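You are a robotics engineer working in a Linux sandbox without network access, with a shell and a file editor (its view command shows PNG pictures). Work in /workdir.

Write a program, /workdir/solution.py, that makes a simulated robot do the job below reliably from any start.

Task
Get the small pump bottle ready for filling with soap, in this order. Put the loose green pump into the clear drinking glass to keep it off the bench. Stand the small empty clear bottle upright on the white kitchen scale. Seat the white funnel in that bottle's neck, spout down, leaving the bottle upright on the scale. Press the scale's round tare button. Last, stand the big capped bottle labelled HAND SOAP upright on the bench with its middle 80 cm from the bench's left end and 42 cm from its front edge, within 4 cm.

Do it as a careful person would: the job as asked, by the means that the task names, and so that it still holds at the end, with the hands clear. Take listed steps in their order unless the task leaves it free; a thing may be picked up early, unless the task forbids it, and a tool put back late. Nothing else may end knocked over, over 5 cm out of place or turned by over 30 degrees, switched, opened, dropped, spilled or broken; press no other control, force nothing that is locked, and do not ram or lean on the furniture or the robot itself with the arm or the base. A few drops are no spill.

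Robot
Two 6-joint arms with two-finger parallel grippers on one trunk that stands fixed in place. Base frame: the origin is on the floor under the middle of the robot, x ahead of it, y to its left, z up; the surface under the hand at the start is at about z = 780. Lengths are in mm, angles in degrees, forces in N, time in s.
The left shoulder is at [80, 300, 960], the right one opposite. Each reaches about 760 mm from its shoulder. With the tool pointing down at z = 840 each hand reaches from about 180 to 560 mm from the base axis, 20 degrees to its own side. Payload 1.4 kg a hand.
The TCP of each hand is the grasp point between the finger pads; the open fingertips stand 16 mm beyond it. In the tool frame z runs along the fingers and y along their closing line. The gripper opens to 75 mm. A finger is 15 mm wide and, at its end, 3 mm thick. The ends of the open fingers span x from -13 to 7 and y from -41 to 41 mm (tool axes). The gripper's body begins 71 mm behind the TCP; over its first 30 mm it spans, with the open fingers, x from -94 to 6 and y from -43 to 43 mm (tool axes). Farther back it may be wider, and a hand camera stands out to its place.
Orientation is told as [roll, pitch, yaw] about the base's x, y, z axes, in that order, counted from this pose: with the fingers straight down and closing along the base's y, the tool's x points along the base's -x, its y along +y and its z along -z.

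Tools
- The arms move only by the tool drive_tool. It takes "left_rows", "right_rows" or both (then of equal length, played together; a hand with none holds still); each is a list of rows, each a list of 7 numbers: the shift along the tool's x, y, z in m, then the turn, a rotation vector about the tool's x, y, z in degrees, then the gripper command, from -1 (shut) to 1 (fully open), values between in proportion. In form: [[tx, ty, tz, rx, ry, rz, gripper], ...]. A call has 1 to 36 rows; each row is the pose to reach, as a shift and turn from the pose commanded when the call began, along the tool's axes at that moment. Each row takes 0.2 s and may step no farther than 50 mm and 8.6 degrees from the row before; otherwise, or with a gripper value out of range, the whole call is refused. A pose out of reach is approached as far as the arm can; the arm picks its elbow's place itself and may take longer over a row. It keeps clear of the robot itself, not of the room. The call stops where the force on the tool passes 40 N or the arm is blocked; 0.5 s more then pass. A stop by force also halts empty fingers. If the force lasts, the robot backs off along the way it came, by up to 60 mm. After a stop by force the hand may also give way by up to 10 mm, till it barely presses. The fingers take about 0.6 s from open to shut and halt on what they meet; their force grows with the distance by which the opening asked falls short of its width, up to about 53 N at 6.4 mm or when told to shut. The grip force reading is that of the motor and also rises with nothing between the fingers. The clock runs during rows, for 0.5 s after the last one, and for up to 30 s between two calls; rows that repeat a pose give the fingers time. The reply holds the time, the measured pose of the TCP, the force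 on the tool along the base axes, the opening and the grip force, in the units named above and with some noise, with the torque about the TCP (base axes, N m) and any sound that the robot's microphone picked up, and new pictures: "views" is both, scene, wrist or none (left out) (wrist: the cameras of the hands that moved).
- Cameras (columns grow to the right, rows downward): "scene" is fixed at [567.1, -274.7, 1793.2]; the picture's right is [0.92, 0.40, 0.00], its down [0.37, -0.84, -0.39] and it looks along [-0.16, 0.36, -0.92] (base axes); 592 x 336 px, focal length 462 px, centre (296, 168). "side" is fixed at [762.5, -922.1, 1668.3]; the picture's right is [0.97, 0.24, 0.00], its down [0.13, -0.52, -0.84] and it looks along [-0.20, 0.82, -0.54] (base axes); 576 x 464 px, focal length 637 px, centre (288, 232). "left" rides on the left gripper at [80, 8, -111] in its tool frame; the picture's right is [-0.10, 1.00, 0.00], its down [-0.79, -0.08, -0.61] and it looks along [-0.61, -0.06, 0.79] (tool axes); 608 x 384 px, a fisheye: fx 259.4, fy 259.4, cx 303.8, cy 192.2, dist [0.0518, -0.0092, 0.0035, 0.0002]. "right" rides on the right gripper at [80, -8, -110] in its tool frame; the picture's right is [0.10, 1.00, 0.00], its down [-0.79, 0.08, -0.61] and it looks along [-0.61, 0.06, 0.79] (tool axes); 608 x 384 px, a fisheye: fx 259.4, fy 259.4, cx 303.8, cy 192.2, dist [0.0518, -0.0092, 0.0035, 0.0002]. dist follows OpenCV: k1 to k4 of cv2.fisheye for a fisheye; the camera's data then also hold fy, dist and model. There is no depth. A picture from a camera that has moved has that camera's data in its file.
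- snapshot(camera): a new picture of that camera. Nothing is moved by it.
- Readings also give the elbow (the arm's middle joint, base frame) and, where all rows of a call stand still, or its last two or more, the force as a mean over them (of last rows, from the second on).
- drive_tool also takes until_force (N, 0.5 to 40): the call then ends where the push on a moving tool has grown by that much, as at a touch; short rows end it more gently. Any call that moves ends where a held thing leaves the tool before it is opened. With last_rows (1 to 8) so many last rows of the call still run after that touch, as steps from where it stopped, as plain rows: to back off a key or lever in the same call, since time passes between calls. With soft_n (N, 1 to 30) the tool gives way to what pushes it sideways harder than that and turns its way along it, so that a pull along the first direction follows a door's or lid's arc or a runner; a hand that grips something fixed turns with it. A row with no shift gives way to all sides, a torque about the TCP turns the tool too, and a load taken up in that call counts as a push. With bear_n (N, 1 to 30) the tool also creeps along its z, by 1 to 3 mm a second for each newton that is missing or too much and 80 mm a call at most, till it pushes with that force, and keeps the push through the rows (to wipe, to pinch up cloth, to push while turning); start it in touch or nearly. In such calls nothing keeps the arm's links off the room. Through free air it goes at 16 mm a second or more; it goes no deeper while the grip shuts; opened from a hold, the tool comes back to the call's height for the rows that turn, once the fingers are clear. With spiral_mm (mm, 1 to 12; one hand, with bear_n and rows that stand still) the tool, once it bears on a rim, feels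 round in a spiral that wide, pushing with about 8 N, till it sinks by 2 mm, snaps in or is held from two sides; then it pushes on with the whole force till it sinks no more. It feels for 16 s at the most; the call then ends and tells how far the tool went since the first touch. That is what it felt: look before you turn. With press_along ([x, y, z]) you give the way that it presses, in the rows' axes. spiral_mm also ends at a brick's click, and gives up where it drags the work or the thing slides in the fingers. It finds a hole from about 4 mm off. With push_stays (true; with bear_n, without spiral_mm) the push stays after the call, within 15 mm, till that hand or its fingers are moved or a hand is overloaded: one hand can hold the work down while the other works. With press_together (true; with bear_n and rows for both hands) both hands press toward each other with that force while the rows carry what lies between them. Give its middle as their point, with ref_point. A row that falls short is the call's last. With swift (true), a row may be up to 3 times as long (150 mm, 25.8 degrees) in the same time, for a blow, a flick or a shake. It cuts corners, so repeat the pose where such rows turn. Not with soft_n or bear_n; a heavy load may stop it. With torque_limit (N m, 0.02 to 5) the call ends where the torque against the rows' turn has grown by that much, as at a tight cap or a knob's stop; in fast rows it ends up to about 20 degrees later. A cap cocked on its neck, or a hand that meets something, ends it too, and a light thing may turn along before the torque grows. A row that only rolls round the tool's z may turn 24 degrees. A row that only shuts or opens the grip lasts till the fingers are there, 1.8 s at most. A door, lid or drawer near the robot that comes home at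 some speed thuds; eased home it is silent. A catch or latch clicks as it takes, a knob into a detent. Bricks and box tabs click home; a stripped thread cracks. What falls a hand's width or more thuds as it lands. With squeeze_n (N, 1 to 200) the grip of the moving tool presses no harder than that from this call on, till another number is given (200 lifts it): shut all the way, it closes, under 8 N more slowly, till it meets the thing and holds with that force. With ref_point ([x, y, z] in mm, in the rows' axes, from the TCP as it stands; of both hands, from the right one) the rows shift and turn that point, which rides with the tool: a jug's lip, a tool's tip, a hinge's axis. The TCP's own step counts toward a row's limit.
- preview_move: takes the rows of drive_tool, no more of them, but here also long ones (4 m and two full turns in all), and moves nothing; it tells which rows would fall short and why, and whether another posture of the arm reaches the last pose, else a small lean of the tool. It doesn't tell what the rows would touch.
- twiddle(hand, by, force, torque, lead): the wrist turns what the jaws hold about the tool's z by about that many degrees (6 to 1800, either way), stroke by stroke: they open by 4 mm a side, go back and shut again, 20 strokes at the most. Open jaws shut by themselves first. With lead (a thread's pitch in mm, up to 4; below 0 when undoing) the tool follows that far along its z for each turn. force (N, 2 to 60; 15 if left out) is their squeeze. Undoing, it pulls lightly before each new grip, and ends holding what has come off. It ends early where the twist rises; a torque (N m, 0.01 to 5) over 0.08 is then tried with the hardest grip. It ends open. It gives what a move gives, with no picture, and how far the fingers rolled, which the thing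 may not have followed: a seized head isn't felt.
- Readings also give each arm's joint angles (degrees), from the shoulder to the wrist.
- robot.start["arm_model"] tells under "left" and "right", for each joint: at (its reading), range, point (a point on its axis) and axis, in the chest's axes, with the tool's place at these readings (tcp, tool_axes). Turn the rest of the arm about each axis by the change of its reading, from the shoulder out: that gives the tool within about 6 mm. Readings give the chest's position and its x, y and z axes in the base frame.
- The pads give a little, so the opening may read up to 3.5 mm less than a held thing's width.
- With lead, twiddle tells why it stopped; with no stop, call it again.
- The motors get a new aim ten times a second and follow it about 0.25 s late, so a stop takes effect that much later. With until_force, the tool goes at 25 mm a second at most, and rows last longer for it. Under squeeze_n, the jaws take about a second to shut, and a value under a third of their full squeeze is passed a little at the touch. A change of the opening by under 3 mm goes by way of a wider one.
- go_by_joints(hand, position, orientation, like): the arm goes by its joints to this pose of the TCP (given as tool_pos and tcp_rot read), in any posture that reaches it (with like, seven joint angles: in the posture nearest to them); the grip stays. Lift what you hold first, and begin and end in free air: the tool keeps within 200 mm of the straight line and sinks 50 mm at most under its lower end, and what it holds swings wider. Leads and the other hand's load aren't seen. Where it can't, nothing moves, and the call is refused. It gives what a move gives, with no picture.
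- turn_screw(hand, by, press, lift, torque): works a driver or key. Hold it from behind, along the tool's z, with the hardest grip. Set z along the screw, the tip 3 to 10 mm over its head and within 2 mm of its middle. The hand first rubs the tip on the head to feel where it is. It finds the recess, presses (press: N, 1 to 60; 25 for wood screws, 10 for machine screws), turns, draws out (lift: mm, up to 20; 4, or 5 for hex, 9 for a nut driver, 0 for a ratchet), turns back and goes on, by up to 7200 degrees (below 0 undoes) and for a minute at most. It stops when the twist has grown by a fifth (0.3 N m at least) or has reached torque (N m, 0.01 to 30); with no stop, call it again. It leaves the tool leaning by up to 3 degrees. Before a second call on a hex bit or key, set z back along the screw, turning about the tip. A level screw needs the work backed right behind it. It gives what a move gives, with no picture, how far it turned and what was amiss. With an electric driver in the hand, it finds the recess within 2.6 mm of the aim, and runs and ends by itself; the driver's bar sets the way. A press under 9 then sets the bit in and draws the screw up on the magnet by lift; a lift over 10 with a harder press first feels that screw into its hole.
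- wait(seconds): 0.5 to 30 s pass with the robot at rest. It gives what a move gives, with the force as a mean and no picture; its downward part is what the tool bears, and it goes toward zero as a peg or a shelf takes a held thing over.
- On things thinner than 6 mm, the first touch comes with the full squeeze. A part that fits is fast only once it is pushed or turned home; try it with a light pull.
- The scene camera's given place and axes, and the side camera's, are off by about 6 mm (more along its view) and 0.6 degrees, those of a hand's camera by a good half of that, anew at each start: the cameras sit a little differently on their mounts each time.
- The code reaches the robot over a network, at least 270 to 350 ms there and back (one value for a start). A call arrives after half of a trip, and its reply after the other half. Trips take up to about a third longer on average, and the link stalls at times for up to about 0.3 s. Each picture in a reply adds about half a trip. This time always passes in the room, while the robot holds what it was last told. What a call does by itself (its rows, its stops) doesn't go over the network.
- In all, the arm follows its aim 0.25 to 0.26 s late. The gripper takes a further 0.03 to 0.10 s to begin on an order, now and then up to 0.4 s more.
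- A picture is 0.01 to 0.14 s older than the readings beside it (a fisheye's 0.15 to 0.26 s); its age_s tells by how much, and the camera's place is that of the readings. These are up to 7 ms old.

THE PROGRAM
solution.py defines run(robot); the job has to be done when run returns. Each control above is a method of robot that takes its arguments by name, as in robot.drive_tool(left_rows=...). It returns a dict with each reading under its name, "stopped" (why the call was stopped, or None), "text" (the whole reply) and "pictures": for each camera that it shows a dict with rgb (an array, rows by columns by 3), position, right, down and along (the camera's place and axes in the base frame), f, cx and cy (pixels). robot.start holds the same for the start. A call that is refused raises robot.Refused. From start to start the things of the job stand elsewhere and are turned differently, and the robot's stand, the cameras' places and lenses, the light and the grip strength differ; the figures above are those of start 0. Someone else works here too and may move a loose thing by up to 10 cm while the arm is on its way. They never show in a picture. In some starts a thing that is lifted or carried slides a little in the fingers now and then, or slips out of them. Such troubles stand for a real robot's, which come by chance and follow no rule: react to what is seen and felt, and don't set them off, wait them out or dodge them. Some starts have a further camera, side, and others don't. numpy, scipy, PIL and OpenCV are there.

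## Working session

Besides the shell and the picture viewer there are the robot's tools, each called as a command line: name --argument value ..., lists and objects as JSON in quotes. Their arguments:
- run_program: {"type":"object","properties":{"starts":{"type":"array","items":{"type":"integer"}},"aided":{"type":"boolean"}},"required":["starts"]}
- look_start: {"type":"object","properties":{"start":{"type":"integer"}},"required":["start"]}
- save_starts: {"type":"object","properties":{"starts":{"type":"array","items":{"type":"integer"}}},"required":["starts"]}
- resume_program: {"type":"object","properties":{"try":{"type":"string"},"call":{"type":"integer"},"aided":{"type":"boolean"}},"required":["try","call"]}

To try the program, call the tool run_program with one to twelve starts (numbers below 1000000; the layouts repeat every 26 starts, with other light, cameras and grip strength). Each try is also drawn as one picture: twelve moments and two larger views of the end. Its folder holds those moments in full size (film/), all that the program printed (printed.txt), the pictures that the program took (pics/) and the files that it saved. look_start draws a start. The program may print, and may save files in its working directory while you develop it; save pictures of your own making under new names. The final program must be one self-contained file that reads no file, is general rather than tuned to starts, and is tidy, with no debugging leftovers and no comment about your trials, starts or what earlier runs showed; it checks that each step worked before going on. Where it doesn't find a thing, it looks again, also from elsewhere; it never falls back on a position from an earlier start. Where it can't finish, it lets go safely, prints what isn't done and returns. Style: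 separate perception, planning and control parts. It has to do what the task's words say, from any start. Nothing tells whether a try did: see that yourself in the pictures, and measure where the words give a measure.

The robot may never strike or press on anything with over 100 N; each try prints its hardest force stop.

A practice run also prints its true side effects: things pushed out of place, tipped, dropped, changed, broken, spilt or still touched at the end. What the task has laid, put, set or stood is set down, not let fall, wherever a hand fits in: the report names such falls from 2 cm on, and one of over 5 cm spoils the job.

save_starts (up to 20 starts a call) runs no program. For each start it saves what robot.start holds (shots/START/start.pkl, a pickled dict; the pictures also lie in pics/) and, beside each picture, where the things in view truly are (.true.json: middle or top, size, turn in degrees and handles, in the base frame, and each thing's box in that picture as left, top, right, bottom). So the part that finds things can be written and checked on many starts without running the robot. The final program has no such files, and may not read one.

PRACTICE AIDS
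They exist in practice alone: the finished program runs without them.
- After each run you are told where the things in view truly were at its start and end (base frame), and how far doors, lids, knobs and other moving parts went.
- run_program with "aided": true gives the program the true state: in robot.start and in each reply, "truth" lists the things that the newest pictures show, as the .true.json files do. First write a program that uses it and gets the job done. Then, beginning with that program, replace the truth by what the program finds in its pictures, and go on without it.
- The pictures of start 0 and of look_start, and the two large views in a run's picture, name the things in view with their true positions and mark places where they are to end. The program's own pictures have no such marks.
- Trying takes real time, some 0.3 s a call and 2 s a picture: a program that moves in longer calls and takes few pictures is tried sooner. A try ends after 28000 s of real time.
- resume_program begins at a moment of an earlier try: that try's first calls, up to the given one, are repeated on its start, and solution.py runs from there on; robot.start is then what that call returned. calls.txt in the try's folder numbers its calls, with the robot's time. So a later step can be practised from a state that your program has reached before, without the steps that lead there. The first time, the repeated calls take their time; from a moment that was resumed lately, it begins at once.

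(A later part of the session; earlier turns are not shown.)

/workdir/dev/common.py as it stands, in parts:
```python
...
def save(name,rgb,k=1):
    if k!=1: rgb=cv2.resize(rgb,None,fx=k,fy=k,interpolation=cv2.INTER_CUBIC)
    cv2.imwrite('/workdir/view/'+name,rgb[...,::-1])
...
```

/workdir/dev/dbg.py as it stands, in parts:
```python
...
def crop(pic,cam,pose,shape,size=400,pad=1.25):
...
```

View /workdir/runs/037_start213/film.png

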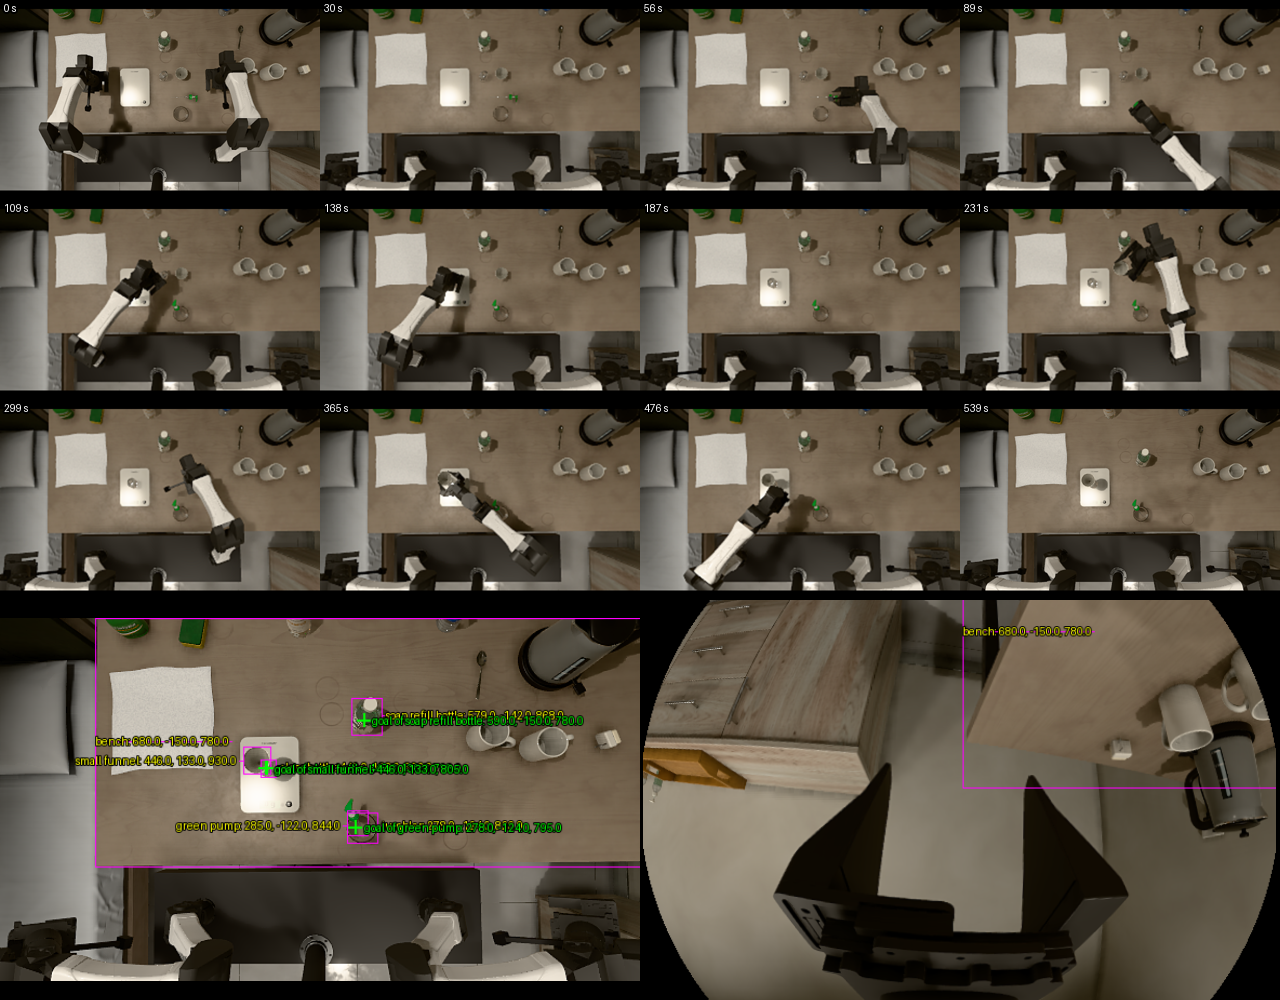

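View /workdir/runs/037_start217/film.png

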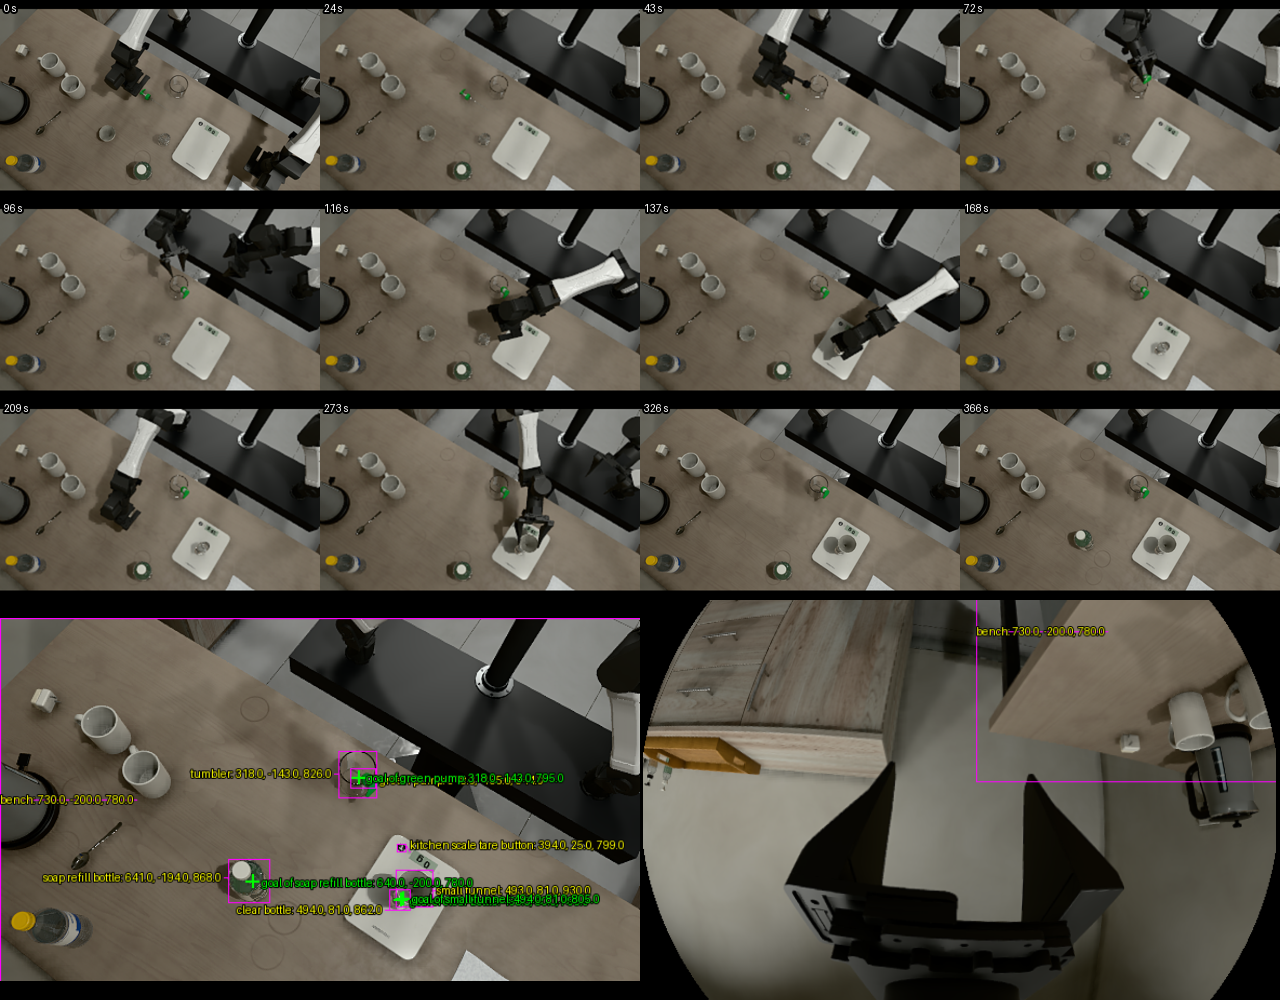

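View /workdir/runs/038_start224/film.png

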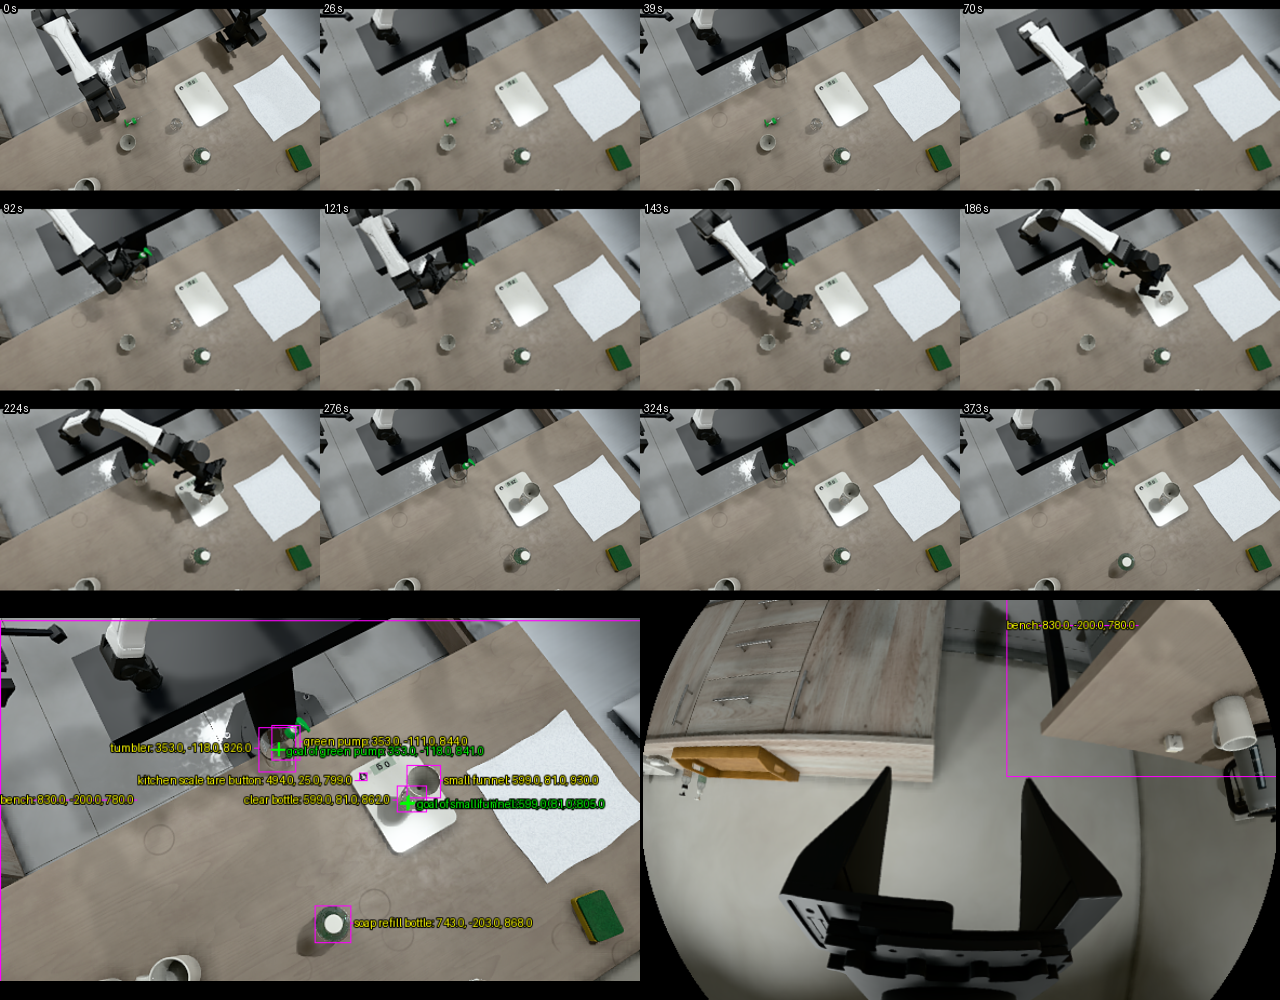

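```bash
cd /workdir; md5sum solution.py runs/036_start200/solution.py runs/038_start225/solution.py; ls runs/037_start213/pics | grep png | tr '\n' ' '; echo; grep snapshot runs/037_start213/calls.txt | awk '{printf "%d:%s ", NR, $2}'; echo
python - <<'E'
import numpy as np
d={212:((640,-198),(730,-200),0),213:((579,-142),(680,-150),0),214:((695,-199),(780,-200),0),215:((693,-148),(780,-150),0),216:((745,-150),(830,-150),0),217:((641,-194),(730,-200),0),218:((420,-562),(481,-622),-45),219:((692,-191),(780,-200),0),220:((740,-191),(830,-200),0),221:((690,-141),(780,-150),0),222:((639,-3),(730,0),0),223:((641,3),(730,0),0),224:((743,-203),(830,-200),0),225:((692,-150),(780,-150),0)}
for k,(s,b,a) in d.items():
    g=np.array(b)-90*np.array([np.cos(np.radians(a)),np.sin(np.radians(a))])
    print(k, round(float(np.linalg.norm(np.array(s)-g)),1), end='; ')
E
```

```text
30d15a07a9f744e131e85ca24224a34f  solution.py
30d15a07a9f744e131e85ca24224a34f  runs/036_start200/solution.py
30d15a07a9f744e131e85ca24224a34f  runs/038_start225/solution.py
000_left.png 000_right.png 000_scene.png 000_side.png 004_scene.png 007_right.png 012_left.png 015_left.png 017_scene.png 019_right.png 022_right.png 025_right.png 027_right.png 030_right.png 032_right.png 036_right.png 037_right.png 040_right.png 043_right.png 045_right.png 048_right.png 051_scene.png 054_left.png 056_left.png 059_left.png 061_left.png 064_left.png 066_left.png 069_left.png 070_left.png 072_left.png 075_left.png 077_left.png 080_scene.png 082_left.png 085_left.png 089_left.png 091_left.png 095_scene.png 097_right.png 101_right.png 103_right.png 106_right.png 108_right.png 110_right.png 112_right.png 116_right.png 118_right.png 120_left.png 121_right.png 122_left.png 124_right.png 125_left.png 127_right.png 128_left.png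 131_right.png 132_left.png 135_right.png 140_right.png 142_right.png 144_right.png 147_right.png 150_scene.png 152_left.png 154_left.png 158_right.png 160_right.png 162_right.png 164_right.png 167_right.png 169_right.png 173_right.png 175_right.png 176_left.png 177_right.png 178_left.png 180_right.png 181_left.png 183_right.png 184_left.png 187_right.png 189_right.png 191_right.png 192_left.png 193_right.png 194_left.png 197_right.png 198_left.png 202_right.png 203_left.png 205_right.png 206_left.png 208_right.png 209_left.png 211_right.png 212_left.png 215_right.png 217_right.png 220_scene.png 222_left.png 224_left.png 229_left.png 231_left.png 238_scene.png 240_right.png 242_right.png 244_right.png 246_right.png 248_right.png 251_right.png 253_right.png 255_right.png 257_scene.png 
1:10.2 2:23.6 3:35.9 4:42.1 5:45.1 6:50.3 7:53.5 8:56.7 9:59.7 10:62.7 11:65.7 12:79.4 13:80.5 14:84.7 15:89.7 16:92.2 17:96.1 18:102.4 19:109.8 20:113.0 21:116.0 22:119.1 23:123.7 24:126.7 25:131.4 26:132.4 27:136.2 28:138.7 29:142.7 30:149.0 31:156.6 32:160.8 33:174.5 34:177.7 35:187.8 36:195.0 37:207.4 38:210.5 39:213.5 40:216.4 41:218.9 42:221.9 43:237.2 44:243.1 45:243.7 46:246.1 47:246.7 48:250.4 49:250.9 50:255.2 51:255.8 52:261.1 53:261.6 54:268.8 55:288.9 56:292.7 57:295.5 58:299.3 59:307.4 60:314.6 61:319.2 62:332.1 63:335.5 64:338.9 65:342.1 66:344.6 67:347.7 68:365.0 69:370.8 70:371.4 71:373.0 72:373.5 73:377.3 74:377.9 75:381.8 76:382.3 77:385.8 78:391.5 79:400.2 80:400.7 81:402.4 82:402.9 83:406.4 84:407.0 85:413.9 86:414.4 87:417.9 88:418.5 89:422.4 90:422.9 91:427.4 92:427.9 93:431.2 94:435.0 95:449.1 96:456.5 97:461.2 98:478.3 99:481.6 100:499.1 101:505.8 102:509.3 103:512.2 104:515.1 105:517.4 106:526.5 107:529.1 108:532.8 109:538.7 
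212 2.0; 213 13.6; 214 5.1; 215 3.6; 216 5.0; 217 6.1; 218 4.5; 219 9.2; 220 9.0; 221 9.0; 222 3.2; 223 3.2; 224 4.2; 225 2.0; 
```

```bash
cd /workdir; ls runs/037_start217/pics | grep png | sed -n 34,62p | tr '\n' ' '
python - <<'E'
from PIL import Image, ImageDraw
import glob,os
def sheet(run,names,out,cols=4):
    W,H=400,253
    im=Image.new('RGB',(W*cols,H*((len(names)+cols-1)//cols)))
    for i,n in enumerate(names):
        p=Image.open(f'runs/{run}/pics/{n}.png').convert('RGB')
        w,h=p.size
        p=p.crop((w//2-200,max(0,h//2-170),w//2+200,max(0,h//2-170)+253))
        ImageDraw.Draw(p).text((3,3),n,fill='yellow')
        im.paste(p,(W*(i%cols),H*(i//cols)))
    im.save(out)
sheet('037_start213','082_left 085_left 089_left 091_left 120_left 125_left 128_left 132_left 150_scene 178_left 181_left 184_left 192_left 198_left 206_left 212_left'.split(),'dev/s213.png')
fs=sorted(os.path.basename(f)[:-4] for f in glob.glob('runs/037_start217/pics/*.png'))
sc=[i for i,f in enumerate(fs) if 'scene' in f]
print([fs[i] for i in sc])
i=sc[4]
sheet('037_start217',fs[i:i+8],'dev/s217.png')
E
```

```text
080_left.png 082_left.png 085_left.png 088_scene.png 090_left.png 094_right.png 096_right.png 100_scene.png 102_right.png 106_right.png 108_right.png 111_right.png 113_right.png 115_right.png 117_right.png 121_right.png 123_right.png 124_left.png 125_right.png 127_left.png 129_right.png 130_left.png 132_right.png 133_left.png 135_right.png 139_right.png 141_right.png 142_left.png 143_right.png ['000_scene', '004_scene', '017_scene', '059_scene', '088_scene', '100_scene', '162_scene', '174_scene', '194_scene']
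```

View /workdir/dev/s213.png

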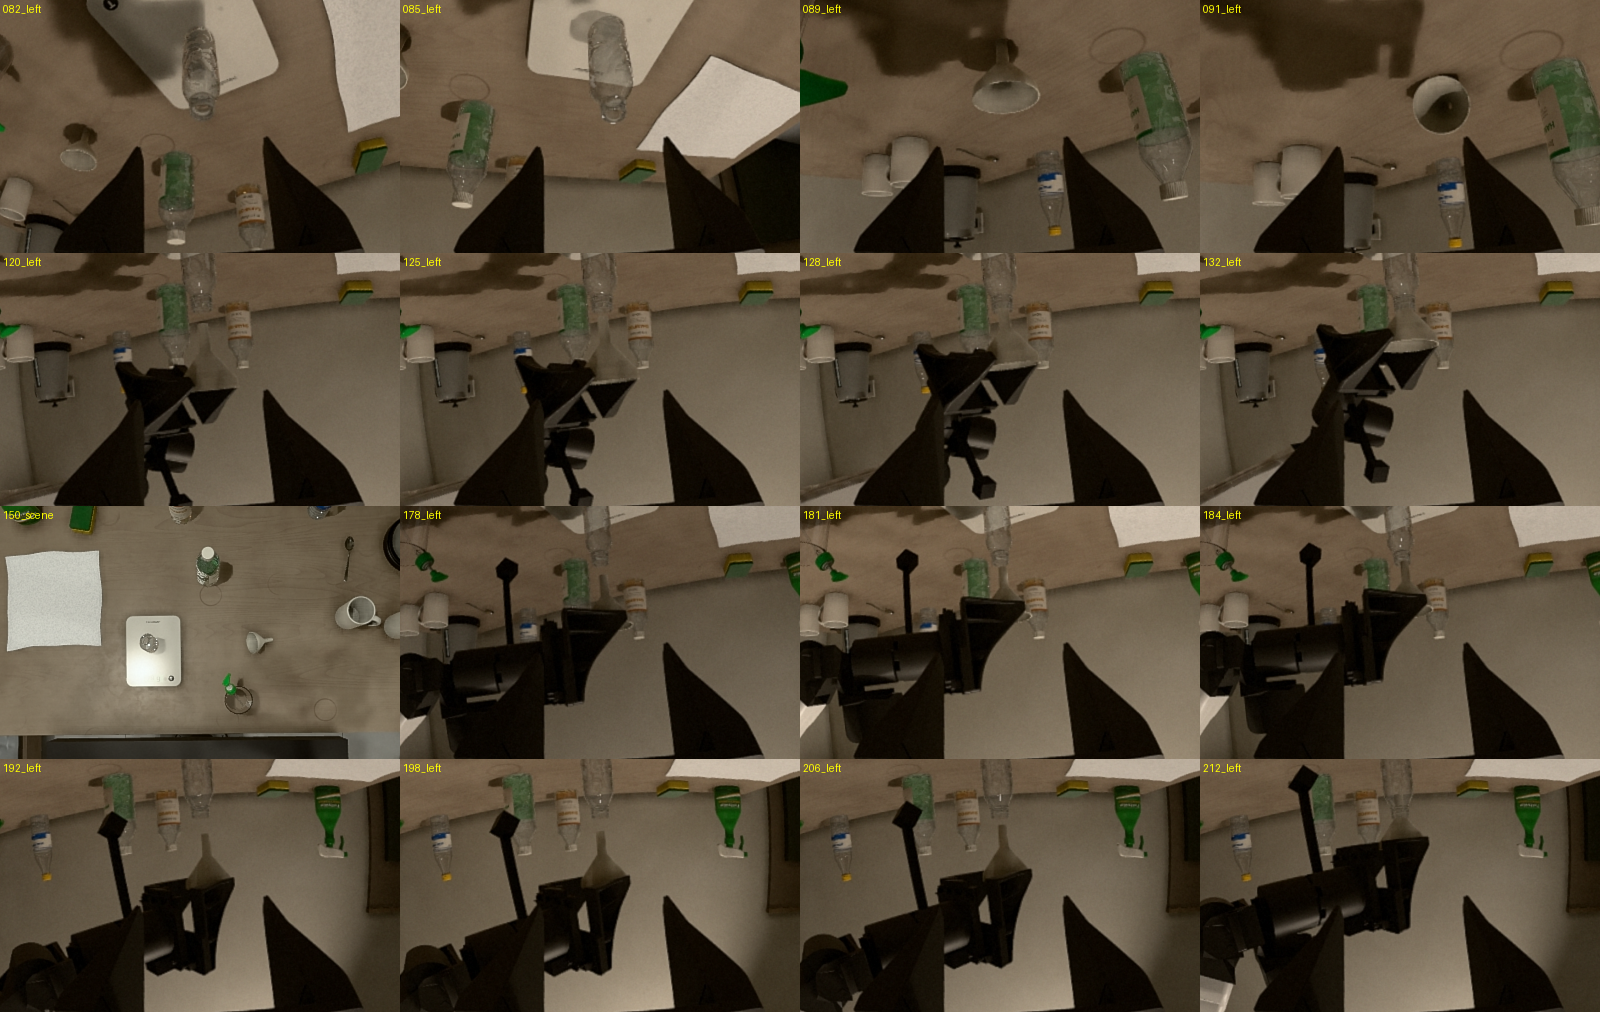

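View /workdir/dev/s217.png

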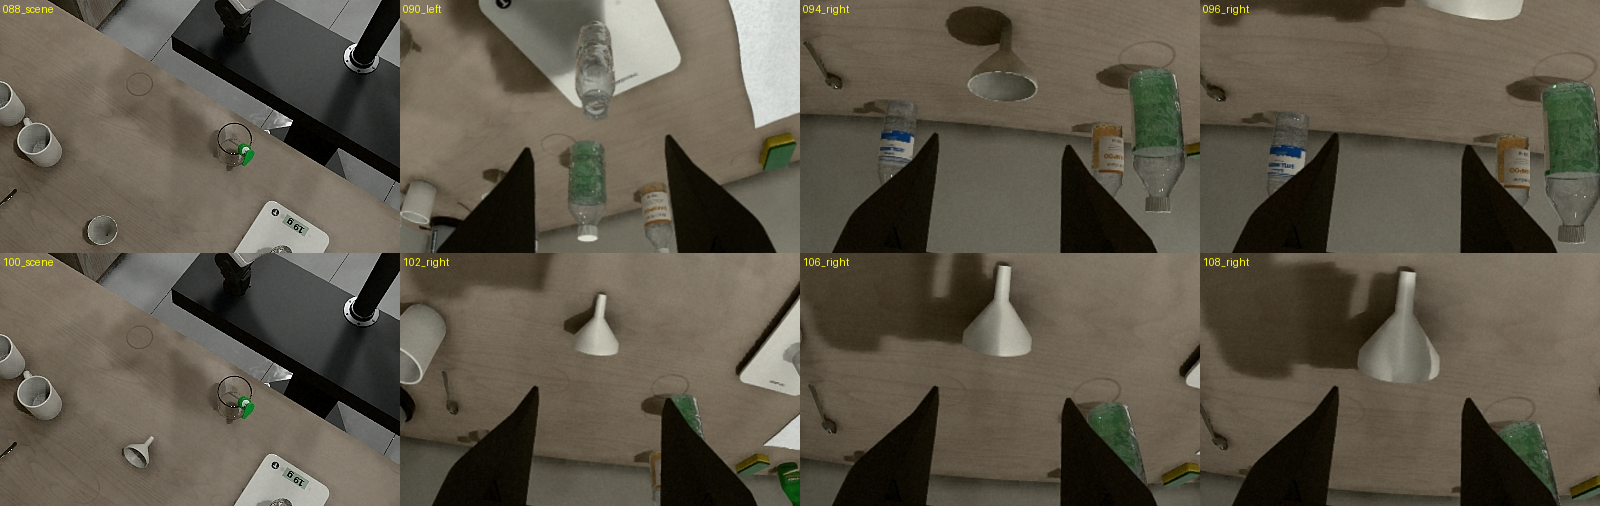

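```bash
cd /workdir; md5sum solution.py; md5sum runs/03[678]_start*/solution.py | awk '{print $1}' | sort | uniq -c; python -c "import solution; print(callable(solution.run))"; grep -H . runs/03[678]_start*/printed.txt | cut -c1-130
```

```text
30d15a07a9f744e131e85ca24224a34f  solution.py
     26 30d15a07a9f744e131e85ca24224a34f
True
runs/036_start206/printed.txt:Trouble: stopped in row 27 (right hand): the held thing left the tool; the commanded pose is now the
runs/036_start210/printed.txt:Trouble: stopped in row 22 (left hand): the held thing left the tool; the commanded pose is now the 
runs/036_start211/printed.txt:Trouble: the pump may have moved
runs/036_start211/printed.txt:Trouble: the scale may have moved
runs/037_start212/printed.txt:Trouble: the pump may have moved
runs/037_start213/printed.txt:Trouble: the funnel is not where it was
runs/037_start213/printed.txt:Trouble: the bottle is not where it was
runs/037_start217/printed.txt:Trouble: the funnel is not where it was
runs/037_start220/printed.txt:Trouble: the scale may have moved
```

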